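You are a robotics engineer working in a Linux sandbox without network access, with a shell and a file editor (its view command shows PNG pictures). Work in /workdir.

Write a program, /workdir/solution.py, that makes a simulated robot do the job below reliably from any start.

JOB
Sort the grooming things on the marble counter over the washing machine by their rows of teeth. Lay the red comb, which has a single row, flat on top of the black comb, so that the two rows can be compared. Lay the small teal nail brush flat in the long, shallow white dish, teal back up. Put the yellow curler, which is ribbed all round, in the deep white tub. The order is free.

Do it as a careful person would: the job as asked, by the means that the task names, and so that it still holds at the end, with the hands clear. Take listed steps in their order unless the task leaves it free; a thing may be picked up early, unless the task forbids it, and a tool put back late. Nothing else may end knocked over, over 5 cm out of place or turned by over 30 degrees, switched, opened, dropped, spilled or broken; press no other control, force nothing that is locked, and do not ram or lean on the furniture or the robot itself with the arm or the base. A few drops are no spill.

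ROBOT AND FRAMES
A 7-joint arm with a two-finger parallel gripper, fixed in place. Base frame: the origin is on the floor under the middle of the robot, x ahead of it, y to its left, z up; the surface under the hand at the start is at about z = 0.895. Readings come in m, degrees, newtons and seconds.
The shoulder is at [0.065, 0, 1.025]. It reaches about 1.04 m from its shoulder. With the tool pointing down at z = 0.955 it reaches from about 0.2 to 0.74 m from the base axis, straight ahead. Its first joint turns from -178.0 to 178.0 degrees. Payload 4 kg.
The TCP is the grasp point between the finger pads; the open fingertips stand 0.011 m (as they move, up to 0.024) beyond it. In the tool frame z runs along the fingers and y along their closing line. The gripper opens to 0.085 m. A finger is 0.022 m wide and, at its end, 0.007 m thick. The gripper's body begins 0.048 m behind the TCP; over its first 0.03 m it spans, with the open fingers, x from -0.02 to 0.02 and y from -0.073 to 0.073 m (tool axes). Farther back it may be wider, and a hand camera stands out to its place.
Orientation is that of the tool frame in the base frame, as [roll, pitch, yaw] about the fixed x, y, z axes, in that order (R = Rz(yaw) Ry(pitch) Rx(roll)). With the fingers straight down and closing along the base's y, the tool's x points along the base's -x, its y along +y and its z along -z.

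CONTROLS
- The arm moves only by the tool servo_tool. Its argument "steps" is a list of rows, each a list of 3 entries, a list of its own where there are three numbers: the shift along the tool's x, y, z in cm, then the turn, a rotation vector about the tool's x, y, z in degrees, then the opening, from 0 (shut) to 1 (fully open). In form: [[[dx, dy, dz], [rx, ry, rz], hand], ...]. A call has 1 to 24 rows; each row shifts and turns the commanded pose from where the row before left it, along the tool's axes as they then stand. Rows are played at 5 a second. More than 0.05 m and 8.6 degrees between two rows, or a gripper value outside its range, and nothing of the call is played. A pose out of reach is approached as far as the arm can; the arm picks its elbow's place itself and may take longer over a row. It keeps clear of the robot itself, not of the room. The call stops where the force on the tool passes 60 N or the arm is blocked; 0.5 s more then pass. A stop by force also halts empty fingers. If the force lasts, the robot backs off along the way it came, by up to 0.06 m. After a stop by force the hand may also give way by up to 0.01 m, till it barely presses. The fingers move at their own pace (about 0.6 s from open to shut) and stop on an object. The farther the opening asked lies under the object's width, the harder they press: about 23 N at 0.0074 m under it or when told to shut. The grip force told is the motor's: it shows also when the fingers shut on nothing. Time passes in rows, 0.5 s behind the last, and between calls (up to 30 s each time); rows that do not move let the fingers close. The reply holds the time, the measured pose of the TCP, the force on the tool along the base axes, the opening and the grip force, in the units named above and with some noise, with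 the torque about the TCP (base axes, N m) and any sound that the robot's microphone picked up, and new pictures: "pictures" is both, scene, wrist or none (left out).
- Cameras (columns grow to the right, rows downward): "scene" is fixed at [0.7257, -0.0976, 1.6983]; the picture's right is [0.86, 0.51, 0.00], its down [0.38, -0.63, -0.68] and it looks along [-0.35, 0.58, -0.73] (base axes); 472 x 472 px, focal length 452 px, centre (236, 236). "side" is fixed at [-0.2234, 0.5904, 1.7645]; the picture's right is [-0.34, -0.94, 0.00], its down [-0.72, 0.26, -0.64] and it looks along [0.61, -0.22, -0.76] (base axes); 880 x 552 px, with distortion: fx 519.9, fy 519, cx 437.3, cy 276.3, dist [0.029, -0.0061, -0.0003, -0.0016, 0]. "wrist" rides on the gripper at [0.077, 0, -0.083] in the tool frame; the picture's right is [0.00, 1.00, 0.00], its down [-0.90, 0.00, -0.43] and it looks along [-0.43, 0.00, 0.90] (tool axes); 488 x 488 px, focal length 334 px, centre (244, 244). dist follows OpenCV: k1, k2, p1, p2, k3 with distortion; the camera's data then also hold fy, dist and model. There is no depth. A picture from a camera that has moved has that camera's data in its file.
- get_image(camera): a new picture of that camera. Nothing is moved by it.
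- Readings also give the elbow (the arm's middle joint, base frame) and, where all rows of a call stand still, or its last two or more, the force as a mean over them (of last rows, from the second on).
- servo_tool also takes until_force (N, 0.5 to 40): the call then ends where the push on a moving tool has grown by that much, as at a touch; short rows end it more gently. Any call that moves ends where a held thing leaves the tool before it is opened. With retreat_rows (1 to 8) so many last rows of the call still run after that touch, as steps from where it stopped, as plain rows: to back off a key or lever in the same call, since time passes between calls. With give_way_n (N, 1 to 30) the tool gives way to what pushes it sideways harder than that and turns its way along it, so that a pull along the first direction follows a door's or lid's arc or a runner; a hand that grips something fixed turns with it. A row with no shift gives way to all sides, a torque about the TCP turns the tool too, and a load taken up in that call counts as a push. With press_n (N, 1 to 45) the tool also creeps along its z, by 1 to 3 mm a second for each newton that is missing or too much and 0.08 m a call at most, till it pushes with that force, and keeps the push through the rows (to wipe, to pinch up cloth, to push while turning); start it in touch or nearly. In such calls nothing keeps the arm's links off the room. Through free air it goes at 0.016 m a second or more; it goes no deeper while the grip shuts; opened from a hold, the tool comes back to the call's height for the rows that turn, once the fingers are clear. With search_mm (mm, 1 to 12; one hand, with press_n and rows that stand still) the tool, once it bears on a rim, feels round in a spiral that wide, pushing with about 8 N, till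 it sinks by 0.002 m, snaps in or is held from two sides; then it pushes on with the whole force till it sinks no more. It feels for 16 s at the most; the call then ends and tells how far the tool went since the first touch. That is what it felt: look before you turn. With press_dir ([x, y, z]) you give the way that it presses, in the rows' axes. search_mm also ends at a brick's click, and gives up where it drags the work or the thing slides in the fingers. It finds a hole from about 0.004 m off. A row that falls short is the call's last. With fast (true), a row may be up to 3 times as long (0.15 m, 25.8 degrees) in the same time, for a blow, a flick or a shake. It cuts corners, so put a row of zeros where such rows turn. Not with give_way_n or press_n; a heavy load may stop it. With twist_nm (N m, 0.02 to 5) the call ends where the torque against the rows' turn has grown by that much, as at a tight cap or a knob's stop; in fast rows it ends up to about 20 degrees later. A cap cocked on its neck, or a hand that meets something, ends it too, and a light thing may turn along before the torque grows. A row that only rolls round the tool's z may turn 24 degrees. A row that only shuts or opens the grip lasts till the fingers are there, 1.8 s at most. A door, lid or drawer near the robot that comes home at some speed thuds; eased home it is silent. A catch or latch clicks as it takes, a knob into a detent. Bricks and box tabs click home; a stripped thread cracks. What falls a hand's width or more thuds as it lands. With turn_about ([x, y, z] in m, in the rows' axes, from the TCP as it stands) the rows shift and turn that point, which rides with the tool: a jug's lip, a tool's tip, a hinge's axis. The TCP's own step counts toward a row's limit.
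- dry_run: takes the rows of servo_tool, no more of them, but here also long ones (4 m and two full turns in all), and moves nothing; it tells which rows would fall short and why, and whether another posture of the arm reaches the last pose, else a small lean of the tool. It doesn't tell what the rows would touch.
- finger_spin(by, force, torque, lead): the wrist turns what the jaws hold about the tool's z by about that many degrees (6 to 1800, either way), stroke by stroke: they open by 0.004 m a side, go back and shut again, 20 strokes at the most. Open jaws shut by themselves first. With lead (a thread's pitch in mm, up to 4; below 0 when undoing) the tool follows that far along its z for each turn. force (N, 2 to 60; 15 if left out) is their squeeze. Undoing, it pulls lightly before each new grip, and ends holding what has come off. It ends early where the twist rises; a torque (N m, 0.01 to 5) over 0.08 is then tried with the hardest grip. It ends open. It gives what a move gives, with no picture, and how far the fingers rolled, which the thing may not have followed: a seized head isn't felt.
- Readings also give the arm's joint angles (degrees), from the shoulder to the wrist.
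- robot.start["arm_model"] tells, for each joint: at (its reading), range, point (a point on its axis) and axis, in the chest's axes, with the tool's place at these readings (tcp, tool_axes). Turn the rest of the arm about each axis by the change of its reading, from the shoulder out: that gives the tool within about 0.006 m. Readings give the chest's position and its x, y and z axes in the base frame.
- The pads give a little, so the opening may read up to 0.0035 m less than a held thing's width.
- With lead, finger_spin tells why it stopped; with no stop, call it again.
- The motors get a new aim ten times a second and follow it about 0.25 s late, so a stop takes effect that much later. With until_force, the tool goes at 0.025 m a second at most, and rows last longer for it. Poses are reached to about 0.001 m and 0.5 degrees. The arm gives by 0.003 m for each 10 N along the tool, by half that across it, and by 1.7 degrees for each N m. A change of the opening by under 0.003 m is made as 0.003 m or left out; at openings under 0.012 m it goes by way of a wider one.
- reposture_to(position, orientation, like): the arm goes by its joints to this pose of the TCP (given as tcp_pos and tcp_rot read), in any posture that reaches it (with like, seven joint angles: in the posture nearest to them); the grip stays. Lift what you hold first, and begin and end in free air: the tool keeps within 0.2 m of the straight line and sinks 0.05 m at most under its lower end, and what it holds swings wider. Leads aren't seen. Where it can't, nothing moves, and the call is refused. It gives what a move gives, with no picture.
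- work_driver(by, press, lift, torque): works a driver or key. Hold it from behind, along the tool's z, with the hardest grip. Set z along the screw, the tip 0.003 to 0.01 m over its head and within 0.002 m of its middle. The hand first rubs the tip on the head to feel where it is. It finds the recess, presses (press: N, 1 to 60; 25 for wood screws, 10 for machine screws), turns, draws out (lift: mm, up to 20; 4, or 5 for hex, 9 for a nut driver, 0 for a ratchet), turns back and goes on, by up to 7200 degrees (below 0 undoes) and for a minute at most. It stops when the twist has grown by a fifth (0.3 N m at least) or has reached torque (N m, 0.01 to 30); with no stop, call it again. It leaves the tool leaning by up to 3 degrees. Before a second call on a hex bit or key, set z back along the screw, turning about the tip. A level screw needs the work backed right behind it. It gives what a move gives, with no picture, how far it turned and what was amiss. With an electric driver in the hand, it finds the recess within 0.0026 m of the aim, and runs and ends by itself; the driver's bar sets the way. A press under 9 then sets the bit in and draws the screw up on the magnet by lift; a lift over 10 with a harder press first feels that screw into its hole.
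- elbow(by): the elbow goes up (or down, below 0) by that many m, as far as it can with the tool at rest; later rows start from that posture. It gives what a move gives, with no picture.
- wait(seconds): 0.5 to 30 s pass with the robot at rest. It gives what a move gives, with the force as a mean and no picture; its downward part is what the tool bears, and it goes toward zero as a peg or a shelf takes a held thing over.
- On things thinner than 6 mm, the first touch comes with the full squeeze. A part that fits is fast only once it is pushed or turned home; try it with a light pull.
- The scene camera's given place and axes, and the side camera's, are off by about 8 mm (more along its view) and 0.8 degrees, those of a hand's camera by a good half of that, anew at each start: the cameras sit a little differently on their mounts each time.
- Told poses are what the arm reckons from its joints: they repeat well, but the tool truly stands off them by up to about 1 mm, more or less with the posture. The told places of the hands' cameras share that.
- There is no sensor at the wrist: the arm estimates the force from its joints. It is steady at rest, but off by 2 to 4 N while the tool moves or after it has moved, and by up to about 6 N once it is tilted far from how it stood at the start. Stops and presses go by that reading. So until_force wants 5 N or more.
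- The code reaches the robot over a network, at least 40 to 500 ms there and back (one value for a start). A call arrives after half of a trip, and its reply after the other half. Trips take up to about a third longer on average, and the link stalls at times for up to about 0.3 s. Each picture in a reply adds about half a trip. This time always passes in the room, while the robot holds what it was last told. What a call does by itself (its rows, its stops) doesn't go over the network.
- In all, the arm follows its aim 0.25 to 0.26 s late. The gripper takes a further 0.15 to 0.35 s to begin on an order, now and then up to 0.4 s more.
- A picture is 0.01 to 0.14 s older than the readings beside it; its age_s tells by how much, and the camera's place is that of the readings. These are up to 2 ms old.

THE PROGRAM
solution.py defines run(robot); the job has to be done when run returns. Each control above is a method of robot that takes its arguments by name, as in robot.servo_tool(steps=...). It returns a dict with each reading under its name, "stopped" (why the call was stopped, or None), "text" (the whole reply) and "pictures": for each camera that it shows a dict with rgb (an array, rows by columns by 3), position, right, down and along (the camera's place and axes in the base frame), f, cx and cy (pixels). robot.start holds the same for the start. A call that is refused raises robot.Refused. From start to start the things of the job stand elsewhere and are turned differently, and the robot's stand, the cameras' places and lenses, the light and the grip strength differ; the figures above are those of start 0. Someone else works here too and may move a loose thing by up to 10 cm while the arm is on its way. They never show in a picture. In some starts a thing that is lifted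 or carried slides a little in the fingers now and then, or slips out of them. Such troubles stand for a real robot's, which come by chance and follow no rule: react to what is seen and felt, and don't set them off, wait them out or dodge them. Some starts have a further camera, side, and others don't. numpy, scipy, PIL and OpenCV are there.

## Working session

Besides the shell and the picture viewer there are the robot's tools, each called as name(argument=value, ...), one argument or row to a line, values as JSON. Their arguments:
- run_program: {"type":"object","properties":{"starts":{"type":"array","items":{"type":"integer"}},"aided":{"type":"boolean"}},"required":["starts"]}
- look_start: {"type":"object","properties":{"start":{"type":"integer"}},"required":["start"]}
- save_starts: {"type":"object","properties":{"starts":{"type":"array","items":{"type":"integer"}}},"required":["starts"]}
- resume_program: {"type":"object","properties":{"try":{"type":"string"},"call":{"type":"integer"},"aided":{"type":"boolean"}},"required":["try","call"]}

Start 0 reads:
t: 0.0
tcp_pos: [0.0908, 0.365, 1.1645]
tcp_rot: [179.9, 0.0, -179.9]
force: [0.0, 0.0, 0.0]
ft_torque: [0.0, 0.0, 0.0]
finger_gap: 0.0851
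grasp_force: 0.1
joint angles: [86.8, 7.2, 2.2, 77.0, -0.3, 95.7, 95.4]
elbow: [0.068, 0.053, 1.442]
chest position: [-0.0001, 0.0, 1.0247]
chest axes: [[1.0, 0.0, 0.0], [0.0, 1.0, 0.0], [0.0, 0.0, 1.0]]
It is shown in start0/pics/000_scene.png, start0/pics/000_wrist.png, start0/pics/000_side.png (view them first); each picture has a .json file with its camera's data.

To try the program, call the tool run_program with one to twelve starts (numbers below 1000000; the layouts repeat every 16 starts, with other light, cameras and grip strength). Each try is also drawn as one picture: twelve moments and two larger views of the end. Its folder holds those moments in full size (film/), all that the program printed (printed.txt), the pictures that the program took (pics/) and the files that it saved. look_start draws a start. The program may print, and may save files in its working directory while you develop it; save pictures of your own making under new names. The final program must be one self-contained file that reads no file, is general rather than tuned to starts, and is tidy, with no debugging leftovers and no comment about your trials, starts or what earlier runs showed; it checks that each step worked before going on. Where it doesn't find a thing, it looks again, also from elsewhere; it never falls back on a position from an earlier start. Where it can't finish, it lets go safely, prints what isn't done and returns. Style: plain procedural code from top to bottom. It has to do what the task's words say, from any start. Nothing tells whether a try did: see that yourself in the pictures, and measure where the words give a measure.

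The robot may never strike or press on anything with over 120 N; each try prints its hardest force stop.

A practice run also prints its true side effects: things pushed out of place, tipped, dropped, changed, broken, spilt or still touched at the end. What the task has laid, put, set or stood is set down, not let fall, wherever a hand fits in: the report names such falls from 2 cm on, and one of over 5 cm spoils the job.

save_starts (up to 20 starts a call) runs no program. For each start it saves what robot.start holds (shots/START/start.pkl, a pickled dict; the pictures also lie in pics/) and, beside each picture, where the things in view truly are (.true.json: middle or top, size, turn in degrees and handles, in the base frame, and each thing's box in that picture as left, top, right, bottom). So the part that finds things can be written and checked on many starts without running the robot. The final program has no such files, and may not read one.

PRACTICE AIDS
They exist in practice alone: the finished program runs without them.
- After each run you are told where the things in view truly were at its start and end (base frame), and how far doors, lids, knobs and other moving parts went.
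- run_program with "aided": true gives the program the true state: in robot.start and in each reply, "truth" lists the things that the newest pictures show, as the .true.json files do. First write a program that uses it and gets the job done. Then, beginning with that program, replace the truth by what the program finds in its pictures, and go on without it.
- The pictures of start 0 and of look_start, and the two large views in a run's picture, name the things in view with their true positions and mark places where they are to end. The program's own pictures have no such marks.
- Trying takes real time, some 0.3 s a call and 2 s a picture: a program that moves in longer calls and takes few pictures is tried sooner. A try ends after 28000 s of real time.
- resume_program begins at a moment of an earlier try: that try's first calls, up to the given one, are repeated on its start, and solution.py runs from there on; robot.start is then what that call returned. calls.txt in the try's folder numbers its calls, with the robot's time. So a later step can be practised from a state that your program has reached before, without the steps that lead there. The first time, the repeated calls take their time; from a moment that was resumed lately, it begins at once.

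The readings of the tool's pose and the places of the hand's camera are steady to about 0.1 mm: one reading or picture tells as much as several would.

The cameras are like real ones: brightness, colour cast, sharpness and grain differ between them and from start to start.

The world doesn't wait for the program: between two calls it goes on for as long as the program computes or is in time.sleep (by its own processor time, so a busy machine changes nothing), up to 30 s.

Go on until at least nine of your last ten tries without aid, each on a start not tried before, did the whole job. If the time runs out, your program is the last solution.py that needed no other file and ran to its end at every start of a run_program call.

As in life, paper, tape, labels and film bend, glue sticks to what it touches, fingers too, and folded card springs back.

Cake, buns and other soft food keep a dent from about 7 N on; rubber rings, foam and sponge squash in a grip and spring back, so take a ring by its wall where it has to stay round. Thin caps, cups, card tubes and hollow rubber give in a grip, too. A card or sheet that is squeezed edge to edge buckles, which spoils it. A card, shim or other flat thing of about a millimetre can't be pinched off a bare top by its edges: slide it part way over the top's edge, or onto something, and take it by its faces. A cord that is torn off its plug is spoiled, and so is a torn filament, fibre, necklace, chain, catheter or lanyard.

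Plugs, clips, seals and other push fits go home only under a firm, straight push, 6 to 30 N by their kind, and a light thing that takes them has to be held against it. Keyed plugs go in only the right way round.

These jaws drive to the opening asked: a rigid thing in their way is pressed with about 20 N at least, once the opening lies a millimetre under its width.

```bash
cd /workdir; ls -laR . | head -50; cat start0/pics/*.json; nproc; python3 -c "import cv2, numpy, scipy; print(cv2.__version__, numpy.__version__, scipy.__version__)"; pip list 2>/dev/null
```

```text
.:
total 16
drwxr-xr-x  4 agent agent 4096 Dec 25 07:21 .
drwxr-xr-x 22 root  root  4096 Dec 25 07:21 ..
drwxr-xr-x  2 agent agent 4096 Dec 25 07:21 pics
drwxr-xr-x  3 agent agent 4096 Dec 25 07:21 start0

./pics:
total 8
drwxr-xr-x 2 agent agent 4096 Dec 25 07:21 .
drwxr-xr-x 4 agent agent 4096 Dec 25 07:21 ..

./start0:
total 12
drwxr-xr-x 3 agent agent 4096 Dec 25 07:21 .
drwxr-xr-x 4 agent agent 4096 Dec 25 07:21 ..
drwxr-xr-x 2 agent agent 4096 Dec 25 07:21 pics

./start0/pics:
total 1696
drwxr-xr-x 2 agent agent   4096 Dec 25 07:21 .
drwxr-xr-x 3 agent agent   4096 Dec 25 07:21 ..
-rw-r--r-- 1 agent agent    198 Jan  1  1970 000_scene.json
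-rw-r--r-- 1 agent agent 425030 Jan  1  1970 000_scene.png
-rw-r--r-- 1 agent agent    279 Jan  1  1970 000_side.json
-rw-r--r-- 1 agent agent 884487 Jan  1  1970 000_side.png
-rw-r--r-- 1 agent agent    195 Jan  1  1970 000_wrist.json
-rw-r--r-- 1 agent agent 403898 Jan  1  1970 000_wrist.png
{"position": [0.7257, -0.0976, 1.6983], "right": [0.8591, 0.5119, 0.0], "down": [0.3762, -0.6313, -0.6781], "along": [-0.3471, 0.5826, -0.7349], "f": 452.5, "cx": 236.0, "cy": 236.0, "age_s": 0.056}{"position": [-0.2234, 0.5904, 1.7645], "right": [-0.3423, -0.9396, 0.0], "down": [-0.7186, 0.2618, -0.6443], "along": [0.6054, -0.2205, -0.7647], "f": 519.9, "cx": 437.3, "cy": 276.3, "fy": 519.0, "dist": [0.029, -0.0061, -0.0003, -0.0016, 0], "model": "radial", "age_s": 0.074}{"position": [0.0137, 0.3658, 1.2473], "right": [-0.0015, 1.0, 0.0016], "down": [0.9024, 0.0007, 0.4309], "along": [0.4309, 0.0021, -0.9024], "f": 334.5, "cx": 244.0, "cy": 244.0, "age_s": 0.033}2
4.12.0 2.3.5 1.16.1
```

View /workdir/start0/pics/000_scene.png

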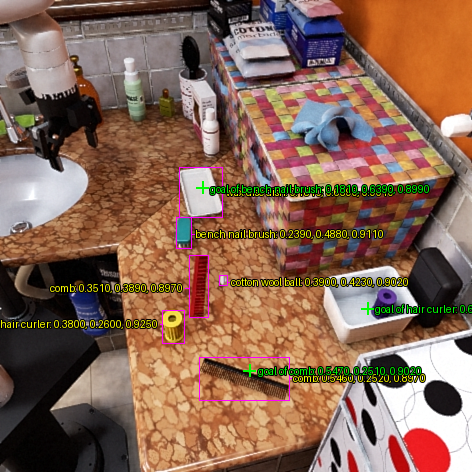

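View /workdir/start0/pics/000_wrist.png

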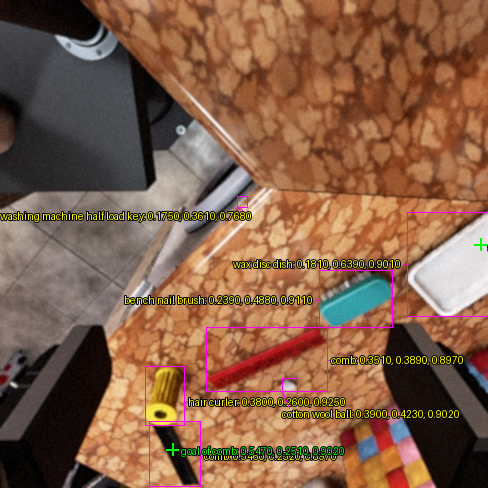

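View /workdir/start0/pics/000_side.png

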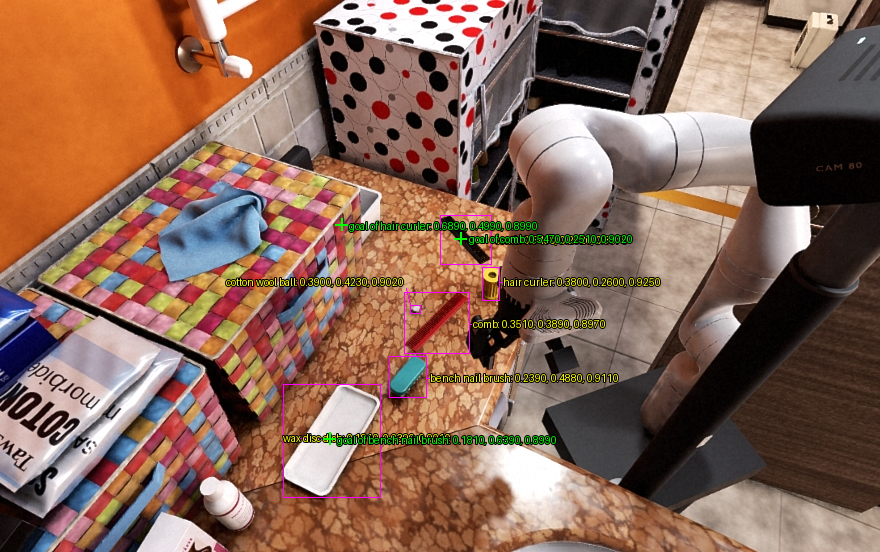

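save_starts(
  starts=[0,1,2,3,4,5,6,7,8,9,10,11,12,13,14,15],
)

```text
shots/0: start.pkl, pics/000_scene.true.json, pics/000_wrist.true.json, pics/000_side.true.json
shots/1: start.pkl, pics/000_scene.true.json, pics/000_wrist.true.json, pics/000_side.true.json
shots/2: start.pkl, pics/000_scene.true.json, pics/000_wrist.true.json, pics/000_side.true.json
shots/3: start.pkl, pics/000_scene.true.json, pics/000_wrist.true.json, pics/000_side.true.json
shots/4: start.pkl, pics/000_scene.true.json, pics/000_wrist.true.json, pics/000_side.true.json
shots/5: start.pkl, pics/000_scene.true.json, pics/000_wrist.true.json, pics/000_side.true.json
shots/6: start.pkl, pics/000_scene.true.json, pics/000_wrist.true.json, pics/000_side.true.json
shots/7: start.pkl, pics/000_scene.true.json, pics/000_wrist.true.json, pics/000_side.true.json
shots/8: start.pkl, pics/000_scene.true.json, pics/000_wrist.true.json, pics/000_side.true.json
shots/9: start.pkl, pics/000_scene.true.json, pics/000_wrist.true.json, pics/000_side.true.json
shots/10: start.pkl, pics/000_scene.true.json, pics/000_wrist.true.json, pics/000_side.true.json
shots/11: start.pkl, pics/000_scene.true.json, pics/000_wrist.true.json, pics/000_side.true.json
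shots/12: start.pkl, pics/000_scene.true.json, pics/000_wrist.true.json, pics/000_side.true.json
shots/13: start.pkl, pics/000_scene.true.json, pics/000_wrist.true.json, pics/000_side.true.json
shots/14: start.pkl, pics/000_scene.true.json, pics/000_wrist.true.json, pics/000_side.true.json
shots/15: start.pkl, pics/000_scene.true.json, pics/000_wrist.true.json, pics/000_side.true.json
```

```bash
cd /workdir; ls -R shots/0 shots/1; cat shots/0/pics/000_scene.true.json; echo; python3 -c "
import pickle
s=pickle.load(open('shots/0/start.pkl','rb'))
for k,v in s.items():
    if k=='pictures':
        for c,p in v.items():
            print(c,{a:(b if a!='rgb' else b.shape) for a,b in p.items()})
    else: print(k,v)
"
```

```text
shots/0:
pics
start.pkl

shots/0/pics:
000_scene.json
000_scene.png
000_scene.true.json
000_side.json
000_side.png
000_side.true.json
000_wrist.json
000_wrist.png
000_wrist.true.json

shots/1:
pics
start.pkl

shots/1/pics:
000_scene.json
000_scene.png
000_scene.true.json
000_side.json
000_side.png
000_side.true.json
000_wrist.json
000_wrist.png
000_wrist.true.json
{"time_s": 0.0, "things": [{"name": "comb", "centre": [0.351, 0.389, 0.897], "size": [0.17, 0.03, 0.004], "yaw": 120.0, "tilt": 0, "foot_top_z": [0.895, 0.899], "box": [189, 255, 208, 317]}, {"name": "comb", "centre": [0.546, 0.252, 0.897], "size": [0.17, 0.03, 0.004], "yaw": 12.0, "tilt": 0, "foot_top_z": [0.895, 0.899], "box": [199, 357, 289, 400]}, {"name": "bench nail brush", "centre": [0.239, 0.488, 0.911], "size": [0.08, 0.034, 0.032], "yaw": 125.0, "tilt": 0, "foot_top_z": [0.895, 0.927], "box": [176, 217, 191, 248]}, {"name": "wax disc dish", "top": [0.181, 0.639, 0.899], "size": [0.166, 0.068], "yaw": -45.0}, {"name": "hair curler", "centre": [0.38, 0.26, 0.925], "size": [0.038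, 0.036, 0.06], "yaw": -91.0, "tilt": 0, "foot_top_z": [0.895, 0.955], "box": [162, 310, 184, 343]}, {"name": "white plastic tub", "top": [0.689, 0.499, 0.899], "size": [0.099, 0.134], "yaw": -45.0}, {"name": "wax disc dish", "centre": [0.181, 0.639, 0.901], "size": [0.18, 0.082, 0.012], "yaw": -45.0, "tilt": 0, "foot_top_z": [0.895, 0.907], "box": [179, 167, 222, 217]}, {"name": "cotton wool ball", "centre": [0.39, 0.423, 0.902], "corners": [[0.396, 0.432, 0.898], [0.384, 0.429, 0.906], [0.385, 0.418, 0.9], [0.396, 0.413, 0.901]], "top_z": 0.91, "box": [219, 275, 227, 285]}, {"name": "washing machine half load key", "centre": [0.175, 0.361, 0.768], "handles": [[0.173, 0.359, 0.768]], "moves": "slides", "axis": [0.71, 0.71, 0.0], "now": -0.0, "shut_open": [0.0, 0.004]}]}
stopped None
text t: 0.0
tcp_pos: [0.0908, 0.365, 1.1645]
tcp_rot: [179.9, 0.0, -179.9]
force: [0.0, 0.0, 0.0]
ft_torque: [0.0, 0.0, 0.0]
finger_gap: 0.0851
grasp_force: 0.1
joint angles: [86.8, 7.2, 2.2, 77.0, -0.3, 95.7, 95.4]
elbow: [0.068, 0.053, 1.442]
chest position: [-0.0001, 0.0, 1.0247]
chest axes: [[1.0, 0.0, 0.0], [0.0, 1.0, 0.0], [0.0, 0.0, 1.0]]
t 0.0
tcp_pos [0.0908, 0.365, 1.1645]
tcp_rot [179.9, 0.0, -179.9]
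force [0.0, 0.0, 0.0]
ft_torque [0.0, 0.0, 0.0]
finger_gap 0.0851
grasp_force 0.1
joint angles [86.8, 7.2, 2.2, 77.0, -0.3, 95.7, 95.4]
elbow [0.068, 0.053, 1.442]
chest position [-0.0001, 0.0, 1.0247]
chest axes [[1.0, 0.0, 0.0], [0.0, 1.0, 0.0], [0.0, 0.0, 1.0]]
scene {'position': array([ 0.7257, -0.0976,  1.6983]), 'right': array([0.8591, 0.5119, 0.    ]), 'down': array([ 0.3762, -0.6313, -0.6781]), 'along': array([-0.3471,  0.5826, -0.7349]), 'f': 452.5, 'cx': 236.0, 'cy': 236.0, 'age_s': 0.056, 'rgb': (472, 472, 3)}
wrist {'position': array([0.0137, 0.3658, 1.2473]), 'right': array([-0.0015,  1.    ,  0.0016]), 'down': array([9.024e-01, 7.000e-04, 4.309e-01]), 'along': array([ 0.4309,  0.0021, -0.9024]), 'f': 334.5, 'cx': 244.0, 'cy': 244.0, 'age_s': 0.033, 'rgb': (488, 488, 3)}
side {'position': array([-0.2234,  0.5904,  1.7645]), 'right': array([-0.3423, -0.9396,  0.    ]), 'down': array([-0.7186,  0.2618, -0.6443]), 'along': array([ 0.6054, -0.2205, -0.7647]), 'f': 519.9, 'cx': 437.3, 'cy': 276.3, 'fy': 519.0, 'dist': array([ 0.029 , -0.0061, -0.0003, -0.0016,  0.    ]), 'model': 'radial', 'age_s': 0.074, 'rgb': (552, 880, 3)}
arm_model {'at': [86.76, 7.22, 2.19, 77.0, -0.29, 95.7, 95.44], 'range': [[-175.0, 175.0], [-126.0, 126.0], [-175.0, 175.0], [2.0, 145.0], [-175.0, 175.0], [-117.0, 117.0], [-175.0, 175.0]], 'point': [[0.06, 0.0, -0.1284], [0.0654, -0.0003, 0.0], [0.0732, 0.0257, 0.2087], [0.0684, 0.0527, 0.4174], [0.0815, 0.2598, 0.4384], [0.0912, 0.3647, 0.4491], [0.091, 0.365, 0.2816]], 'axis': [[0.0, 0.0, 1.0], [-0.9984, 0.0565, 0.0], [-0.0071, -0.1255, -0.9921], [-0.9955, 0.0943, -0.0048], [-0.0933, -0.9905, -0.1008], [-0.9956, 0.0938, 0.0003], [0.0001, -0.0015, 1.0]], 'slides': [False, False, False, False, False, False, False], 'tcp': [0.091, 0.3652,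 0.1396], 'tool_axes': [[-1.0, -0.0011, 0.0001], [-0.0011, 1.0, 0.0015], [-0.0001, 0.0015, -1.0]]}
```

```bash
cd /workdir; python3 -c "
import pickle,json,glob
for i in range(16):
    s=pickle.load(open(f'shots/{i}/start.pkl','rb'))
    print('==',i,s['tcp_pos'],s['tcp_rot'],list(s['pictures']), s['pictures']['scene']['position'],s['pictures']['scene']['along'], s['pictures']['scene']['f'], s['pictures']['wrist']['f'], s['chest position'])
    seen={}
    for f in sorted(glob.glob(f'shots/{i}/pics/*.true.json')):
        for t in json.load(open(f))['things']:
            k=(t['name'],str(t.get('centre',t.get('top'))))
            if k not in seen:
                seen[k]=t
    for k,t in seen.items():
        if 'key' in k[0]: continue
        print('   ',t['name'],t.get('centre'),t.get('top'),t.get('size'),t.get('yaw'),t.get('tilt'))
"
python3 -c "
import cv2,numpy as np
for cam in ['scene','wrist']:
  for h in range(4):
    ims=[cv2.resize(cv2.imread(f'/workdir/shots/{i}/pics/000_{cam}.png'),None,fx=1.5,fy=1.5,interpolation=cv2.INTER_CUBIC) for i in range(4*h,4*h+4)]
    cv2.imwrite(f'/tmp/{cam}{h}.png',np.vstack([np.hstack(ims[:2]),np.hstack(ims[2:])]))
"
```

```text
== 0 [0.0908, 0.365, 1.1645] [179.9, 0.0, -179.9] ['scene', 'wrist', 'side'] [ 0.7257 -0.0976  1.6983] [-0.3471  0.5826 -0.7349] 452.5 334.5 [-0.0001, 0.0, 1.0247]
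    comb [0.351, 0.389, 0.897] None [0.17, 0.03, 0.004] 120.0 0
    comb [0.546, 0.252, 0.897] None [0.17, 0.03, 0.004] 12.0 0
    bench nail brush [0.239, 0.488, 0.911] None [0.08, 0.034, 0.032] 125.0 0
    wax disc dish None [0.181, 0.639, 0.899] [0.166, 0.068] -45.0 None
    hair curler [0.38, 0.26, 0.925] None [0.038, 0.036, 0.06] -91.0 0
    white plastic tub None [0.689, 0.499, 0.899] [0.099, 0.134] -45.0 None
    wax disc dish [0.181, 0.639, 0.901] None [0.18, 0.082, 0.012] -45.0 0
    cotton wool ball [0.39, 0.423, 0.902] None None None None
== 1 [0.2564, 0.2749, 1.1641] [-179.9, 0.0, 179.9] ['scene', 'wrist', 'side'] [-0.2417  0.7106  1.7802] [ 0.5771 -0.3407 -0.7422] 493.1 334.5 [-0.0002, 0.0, 1.0248]
    comb [0.361, 0.348, 0.897] None [0.17, 0.03, 0.004] -104.0 0
    comb [0.533, 0.326, 0.897] None [0.17, 0.03, 0.004] -101.0 0
    bench nail brush [0.246, 0.441, 0.911] None [0.08, 0.034, 0.032] 70.0 0
    wax disc dish None [0.199, 0.621, 0.899] [0.166, 0.068] -45.0 None
    hair curler [0.436, 0.265, 0.925] None [0.038, 0.036, 0.06] -37.0 0
    white plastic tub None [0.707, 0.481, 0.899] [0.099, 0.134] -45.0 None
    cotton wool ball [0.355, 0.459, 0.902] None None None None
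    washing machine programme dial [0.304, 0.225, 0.757] None None None None
    wax disc dish [0.199, 0.621, 0.901] None [0.18, 0.082, 0.012] -45.0 0
== 2 [0.1475, 0.3459, 1.164] [180.0, 0.0, -180.0] ['scene', 'wrist', 'side'] [0.679  0.0196 1.8516] [-0.4062  0.3596 -0.8401] 454.5 334.5 [-0.0001, -0.0001, 1.0247]
    comb [0.179, 0.295, 0.897] None [0.17, 0.03, 0.004] 105.0 0
    comb [0.424, 0.317, 0.897] None [0.17, 0.03, 0.004] -12.0 0
    bench nail brush [0.213, 0.407, 0.911] None [0.08, 0.034, 0.032] -75.0 0
    wax disc dish None [0.112, 0.566, 0.899] [0.166, 0.068] -45.0 None
    hair curler [0.365, 0.233, 0.925] None [0.038, 0.036, 0.06] 83.0 0
    white plastic tub None [0.62, 0.427, 0.899] [0.099, 0.134] -45.0 None
    cotton wool ball [0.284, 0.388, 0.902] None None None None
    wax disc dish [0.112, 0.566, 0.901] None [0.18, 0.082, 0.012] -45.0 0
    light blue cleaning cloth [0.365, 0.675, 1.171] None None None None
    right woven basket lid [0.374, 0.697, 1.15] None None None None
== 3 [0.1444, 0.3473, 1.1639] [-180.0, 0.0, -179.9] ['scene', 'wrist', 'side'] [ 0.6643 -0.294   1.5571] [-0.3105  0.7809 -0.542 ] 402.5 334.5 [-0.0001, 0.0001, 1.0248]
    comb [0.311, 0.433, 0.897] None [0.17, 0.03, 0.004] 58.0 0
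    comb [0.458, 0.382, 0.897] None [0.17, 0.03, 0.004] -62.0 0
    bench nail brush [0.178, 0.447, 0.911] None [0.08, 0.034, 0.032] -81.0 0
    wax disc dish None [0.218, 0.673, 0.899] [0.166, 0.068] -45.0 None
    hair curler [0.423, 0.255, 0.925] None [0.038, 0.036, 0.06] -1.0 0
    cotton wool ball [0.39, 0.494, 0.902] None None None None
    wax disc dish [0.218, 0.673, 0.901] None [0.18, 0.082, 0.012] -45.0 0
== 4 [0.3452, 0.3037, 1.1642] [-180.0, 0.0, -179.9] ['scene', 'wrist', 'side'] [8.286e-01 7.000e-04 1.720e+00] [-0.5612  0.4234 -0.7112] 435.1 334.5 [-0.0002, -0.0, 1.0247]
    comb [0.229, 0.286, 0.897] None [0.17, 0.03, 0.004] 138.0 0
    comb [0.482, 0.34, 0.897] None [0.17, 0.03, 0.004] 22.0 0
    bench nail brush [0.204, 0.48, 0.911] None [0.08, 0.034, 0.032] -17.0 0
    wax disc dish None [0.13, 0.619, 0.899] [0.166, 0.068] -45.0 None
    hair curler [0.34, 0.265, 0.925] None [0.038, 0.036, 0.06] 71.0 0
    white plastic tub None [0.638, 0.48, 0.899] [0.099, 0.134] -45.0 None
    cotton wool ball [0.319, 0.424, 0.902] None None None None
    light blue cleaning cloth [0.4, 0.71, 1.171] None None None None
    white plastic tub [0.638, 0.48, 0.934] None [0.115, 0.15, 0.078] -45.0 0
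    washing machine programme dial [0.269, 0.19, 0.757] None None None None
    right woven basket lid [0.41, 0.733, 1.15] None None None None
    hair curler [0.666, 0.508, 0.929] None [0.038, 0.036, 0.06] -45.0 0
== 5 [0.3721, 0.0537, 1.1641] [-180.0, -0.1, -179.9] ['scene', 'wrist', 'side'] [-0.2648  0.5122  1.7789] [ 0.6061 -0.26   -0.7517] 506.2 334.5 [0.0, 0.0001, 1.0248]
    comb [0.345, 0.194, 0.897] None [0.17, 0.03, 0.004] -159.0 0
    comb [0.499, 0.189, 0.897] None [0.17, 0.03, 0.004] -110.0 0
    bench nail brush [0.111, 0.432, 0.911] None [0.08, 0.034, 0.032] 159.0 0
    wax disc dish None [0.227, 0.552, 0.899] [0.166, 0.068] 155.0 None
    hair curler [0.291, 0.393, 0.925] None [0.038, 0.036, 0.06] -43.0 0
    washing machine programme dial [0.269, 0.19, 0.757] None None None None
== 6 [0.1132, 0.3588, 1.1639] [179.9, 0.0, -179.9] ['scene', 'wrist', 'side'] [ 0.3857 -0.2905  1.7605] [ 0.0164  0.6591 -0.7519] 471.5 334.5 [-0.0001, -0.0001, 1.0247]
    comb [0.342, 0.244, 0.897] None [0.17, 0.03, 0.004] -53.0 0
    comb [0.559, 0.297, 0.897] None [0.17, 0.03, 0.004] -69.0 0
    bench nail brush [0.182, 0.431, 0.911] None [0.08, 0.034, 0.032] -31.0 0
    wax disc dish None [0.238, 0.521, 0.899] [0.166, 0.068] 151.0 None
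    hair curler [0.44, 0.13, 0.925] None [0.038, 0.036, 0.06] -103.0 0
    white plastic tub None [0.727, 0.405, 0.899] [0.099, 0.134] -45.0 None
    wax disc dish [0.238, 0.521, 0.901] None [0.18, 0.082, 0.012] 151.0 0
    cotton wool ball [0.355, 0.459, 0.902] None None None None
== 7 [0.4004, 0.245, 1.1643] [179.9, 0.0, -179.9] ['scene', 'wrist', 'side'] [0.9259 0.2201 1.8192] [-0.5351  0.152  -0.831 ] 580.9 334.5 [0.0002, -0.0001, 1.0248]
    comb [0.368, 0.36, 0.897] None [0.17, 0.03, 0.004] 33.0 0
    comb [0.44, 0.285, 0.897] None [0.17, 0.03, 0.004] -143.0 0
    bench nail brush [0.236, 0.397, 0.911] None [0.08, 0.034, 0.032] 103.0 0
    wax disc dish None [0.27, 0.528, 0.899] [0.166, 0.068] 135.0 None
    hair curler [0.52, 0.192, 0.925] None [0.038, 0.036, 0.06] 1.0 0
    white plastic tub None [0.728, 0.46, 0.899] [0.099, 0.134] -45.0 None
    cotton wool ball [0.355, 0.459, 0.902] None None None None
    wax disc dish [0.27, 0.528, 0.901] None [0.18, 0.082, 0.012] 135.0 0
== 8 [0.3511, 0.134, 1.247] [-179.9, 0.0, 180.0] ['scene', 'wrist', 'side'] [-0.2382  0.7325  1.7436] [ 0.5985 -0.3676 -0.7118] 492.7 334.5 [-0.0001, 0.0001, 1.0248]
    comb [0.33, 0.335, 0.897] None [0.17, 0.03, 0.004] 179.0 0
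    comb [0.616, 0.344, 0.897] None [0.17, 0.03, 0.004] -19.0 0
    bench nail brush [0.271, 0.496, 0.911] None [0.08, 0.034, 0.032] 130.0 0
    wax disc dish None [0.243, 0.648, 0.899] [0.166, 0.068] -45.0 None
    hair curler [0.452, 0.24, 0.925] None [0.038, 0.036, 0.06] -1.0 0
== 9 [0.3696, 0.0683, 1.2221] [180.0, 0.0, 180.0] ['scene', 'wrist', 'side'] [ 0.659  -0.2487  1.6741] [-0.181   0.7422 -0.6453] 541.5 334.5 [-0.0001, -0.0, 1.0248]
    comb [0.279, 0.389, 0.897] None [0.17, 0.03, 0.004] -120.0 0
    comb [0.564, 0.37, 0.897] None [0.17, 0.03, 0.004] 115.0 0
    bench nail brush [0.225, 0.552, 0.911] None [0.08, 0.034, 0.032] 122.0 0
    wax disc dish None [0.32, 0.626, 0.899] [0.166, 0.068] -50.0 None
    hair curler [0.477, 0.466, 0.925] None [0.038, 0.036, 0.06] -145.0 0
    door thumb turn [0.195, -0.183, 1.007] None None None None
== 10 [0.0267, 0.3753, 1.2056] [179.9, -0.1, -180.0] ['scene', 'wrist', 'side'] [ 0.4122 -0.4959  2.0059] [-0.0242  0.6781 -0.7346] 648.4 334.5 [0.0001, 0.0, 1.025]
    comb [0.358, 0.28, 0.897] None [0.17, 0.03, 0.004] 45.0 0
    comb [0.497, 0.308, 0.897] None [0.17, 0.03, 0.004] -34.0 0
    bench nail brush [0.144, 0.45, 0.911] None [0.08, 0.034, 0.032] 164.0 0
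    wax disc dish None [0.232, 0.542, 0.899] [0.166, 0.068] -49.0 None
    hair curler [0.444, 0.243, 0.925] None [0.038, 0.036, 0.06] -144.0 0
    white plastic tub None [0.686, 0.432, 0.899] [0.099, 0.134] -45.0 None
    wax disc dish [0.232, 0.542, 0.901] None [0.18, 0.082, 0.012] -49.0 0
    cotton wool ball [0.319, 0.424, 0.902] None None None None
== 11 [0.2279, 0.2991, 1.1638] [-180.0, 0.0, 180.0] ['scene', 'wrist', 'side'] [0.9132 0.197  1.8301] [-0.5656  0.0911 -0.8196] 566.0 334.5 [-0.0, -0.0001, 1.0248]
    comb [0.371, 0.19, 0.897] None [0.17, 0.03, 0.004] 138.0 0
    comb [0.475, 0.372, 0.897] None [0.17, 0.03, 0.004] -11.0 0
    bench nail brush [0.206, 0.39, 0.911] None [0.08, 0.034, 0.032] 152.0 0
    wax disc dish None [0.291, 0.502, 0.899] [0.166, 0.068] -133.0 None
    hair curler [0.398, 0.253, 0.925] None [0.038, 0.036, 0.06] -34.0 0
    cotton wool ball [0.355, 0.459, 0.902] None None None None
    wax disc dish [0.291, 0.502, 0.901] None [0.18, 0.082, 0.012] -133.0 0
    washing machine programme dial [0.304, 0.225, 0.757] None None None None
== 12 [0.204, 0.316, 1.2055] [180.0, 0.0, -180.0] ['scene', 'wrist', 'side'] [ 0.5357 -0.1849  1.8001] [-0.1747  0.6307 -0.7561] 403.7 334.5 [0.0, 0.0001, 1.0248]
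    comb [0.317, 0.335, 0.897] None [0.17, 0.03, 0.004] -45.0 0
    comb [0.422, 0.363, 0.897] None [0.17, 0.03, 0.004] -4.0 0
    bench nail brush [0.161, 0.448, 0.911] None [0.08, 0.034, 0.032] 159.0 0
    wax disc dish None [0.235, 0.556, 0.899] [0.166, 0.068] 136.0 None
    hair curler [0.293, 0.266, 0.925] None [0.038, 0.036, 0.06] -163.0 0
    white plastic tub None [0.725, 0.463, 0.899] [0.099, 0.134] -45.0 None
    cotton wool ball [0.355, 0.459, 0.902] None None None None
    wax disc dish [0.235, 0.556, 0.901] None [0.18, 0.082, 0.012] 136.0 0
== 13 [0.2873, 0.2431, 1.1635] [-179.9, 0.0, 179.9] ['scene', 'wrist', 'side'] [-0.17    0.785   1.7004] [ 0.4732 -0.5332 -0.7013] 508.0 334.5 [-0.0001, -0.0002, 1.0247]
    comb [0.431, 0.098, 0.897] None [0.17, 0.03, 0.004] -48.0 0
    comb [0.537, 0.221, 0.897] None [0.17, 0.03, 0.004] 47.0 0
    bench nail brush [0.204, 0.313, 0.911] None [0.08, 0.034, 0.032] 177.0 0
    wax disc dish None [0.227, 0.53, 0.899] [0.166, 0.068] 168.0 None
    hair curler [0.339, 0.285, 0.925] None [0.038, 0.036, 0.06] -115.0 0
    white plastic tub None [0.666, 0.344, 0.899] [0.099, 0.134] -45.0 None
    cotton wool ball [0.32, 0.423, 0.902] None None None None
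    wax disc dish [0.227, 0.53, 0.901] None [0.18, 0.082, 0.012] 168.0 0
    washing machine programme dial [0.269, 0.19, 0.757] None None None None
== 14 [0.3673, 0.0807, 1.1634] [-179.9, 0.0, 180.0] ['scene', 'wrist', 'side'] [0.9043 0.3087 1.7925] [-0.5539  0.0585 -0.8305] 477.7 334.5 [-0.0001, -0.0, 1.0247]
    comb [0.287, 0.319, 0.897] None [0.17, 0.03, 0.004] -160.0 0
    comb [0.558, 0.358, 0.897] None [0.17, 0.03, 0.004] 44.0 0
    bench nail brush [0.155, 0.413, 0.911] None [0.08, 0.034, 0.032] -143.0 0
    wax disc dish None [0.148, 0.673, 0.899] [0.166, 0.068] -45.0 None
    hair curler [0.446, 0.362, 0.925] None [0.038, 0.036, 0.06] 84.0 0
    white plastic tub None [0.655, 0.533, 0.899] [0.099, 0.134] -45.0 None
    door lever [0.171, -0.283, 1.1] None None None None
    washing machine programme dial [0.304, 0.225, 0.757] None None None None
== 15 [0.2041, 0.3157, 1.164] [180.0, 0.0, -179.9] ['scene', 'wrist', 'side'] [0.213  1.0187 1.7299] [ 0.1072 -0.6969 -0.7091] 409.8 334.5 [-0.0, 0.0001, 1.0249]
    comb [0.264, 0.275, 0.897] None [0.17, 0.03, 0.004] -70.0 0
    comb [0.53, 0.25, 0.897] None [0.17, 0.03, 0.004] -140.0 0
    bench nail brush [0.092, 0.425, 0.911] None [0.08, 0.034, 0.032] -62.0 0
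    wax disc dish None [0.218, 0.512, 0.899] [0.166, 0.068] -41.0 None
    hair curler [0.405, 0.238, 0.925] None [0.038, 0.036, 0.06] -168.0 0
    white plastic tub None [0.693, 0.371, 0.899] [0.099, 0.134] -45.0 None
    cotton wool ball [0.319, 0.424, 0.902] None None None None
    wax disc dish [0.218, 0.512, 0.901] None [0.18, 0.082, 0.012] -41.0 0
    washing machine programme dial [0.269, 0.19, 0.757] None None None None
    light blue cleaning cloth [0.4, 0.71, 1.171] None None None None
```

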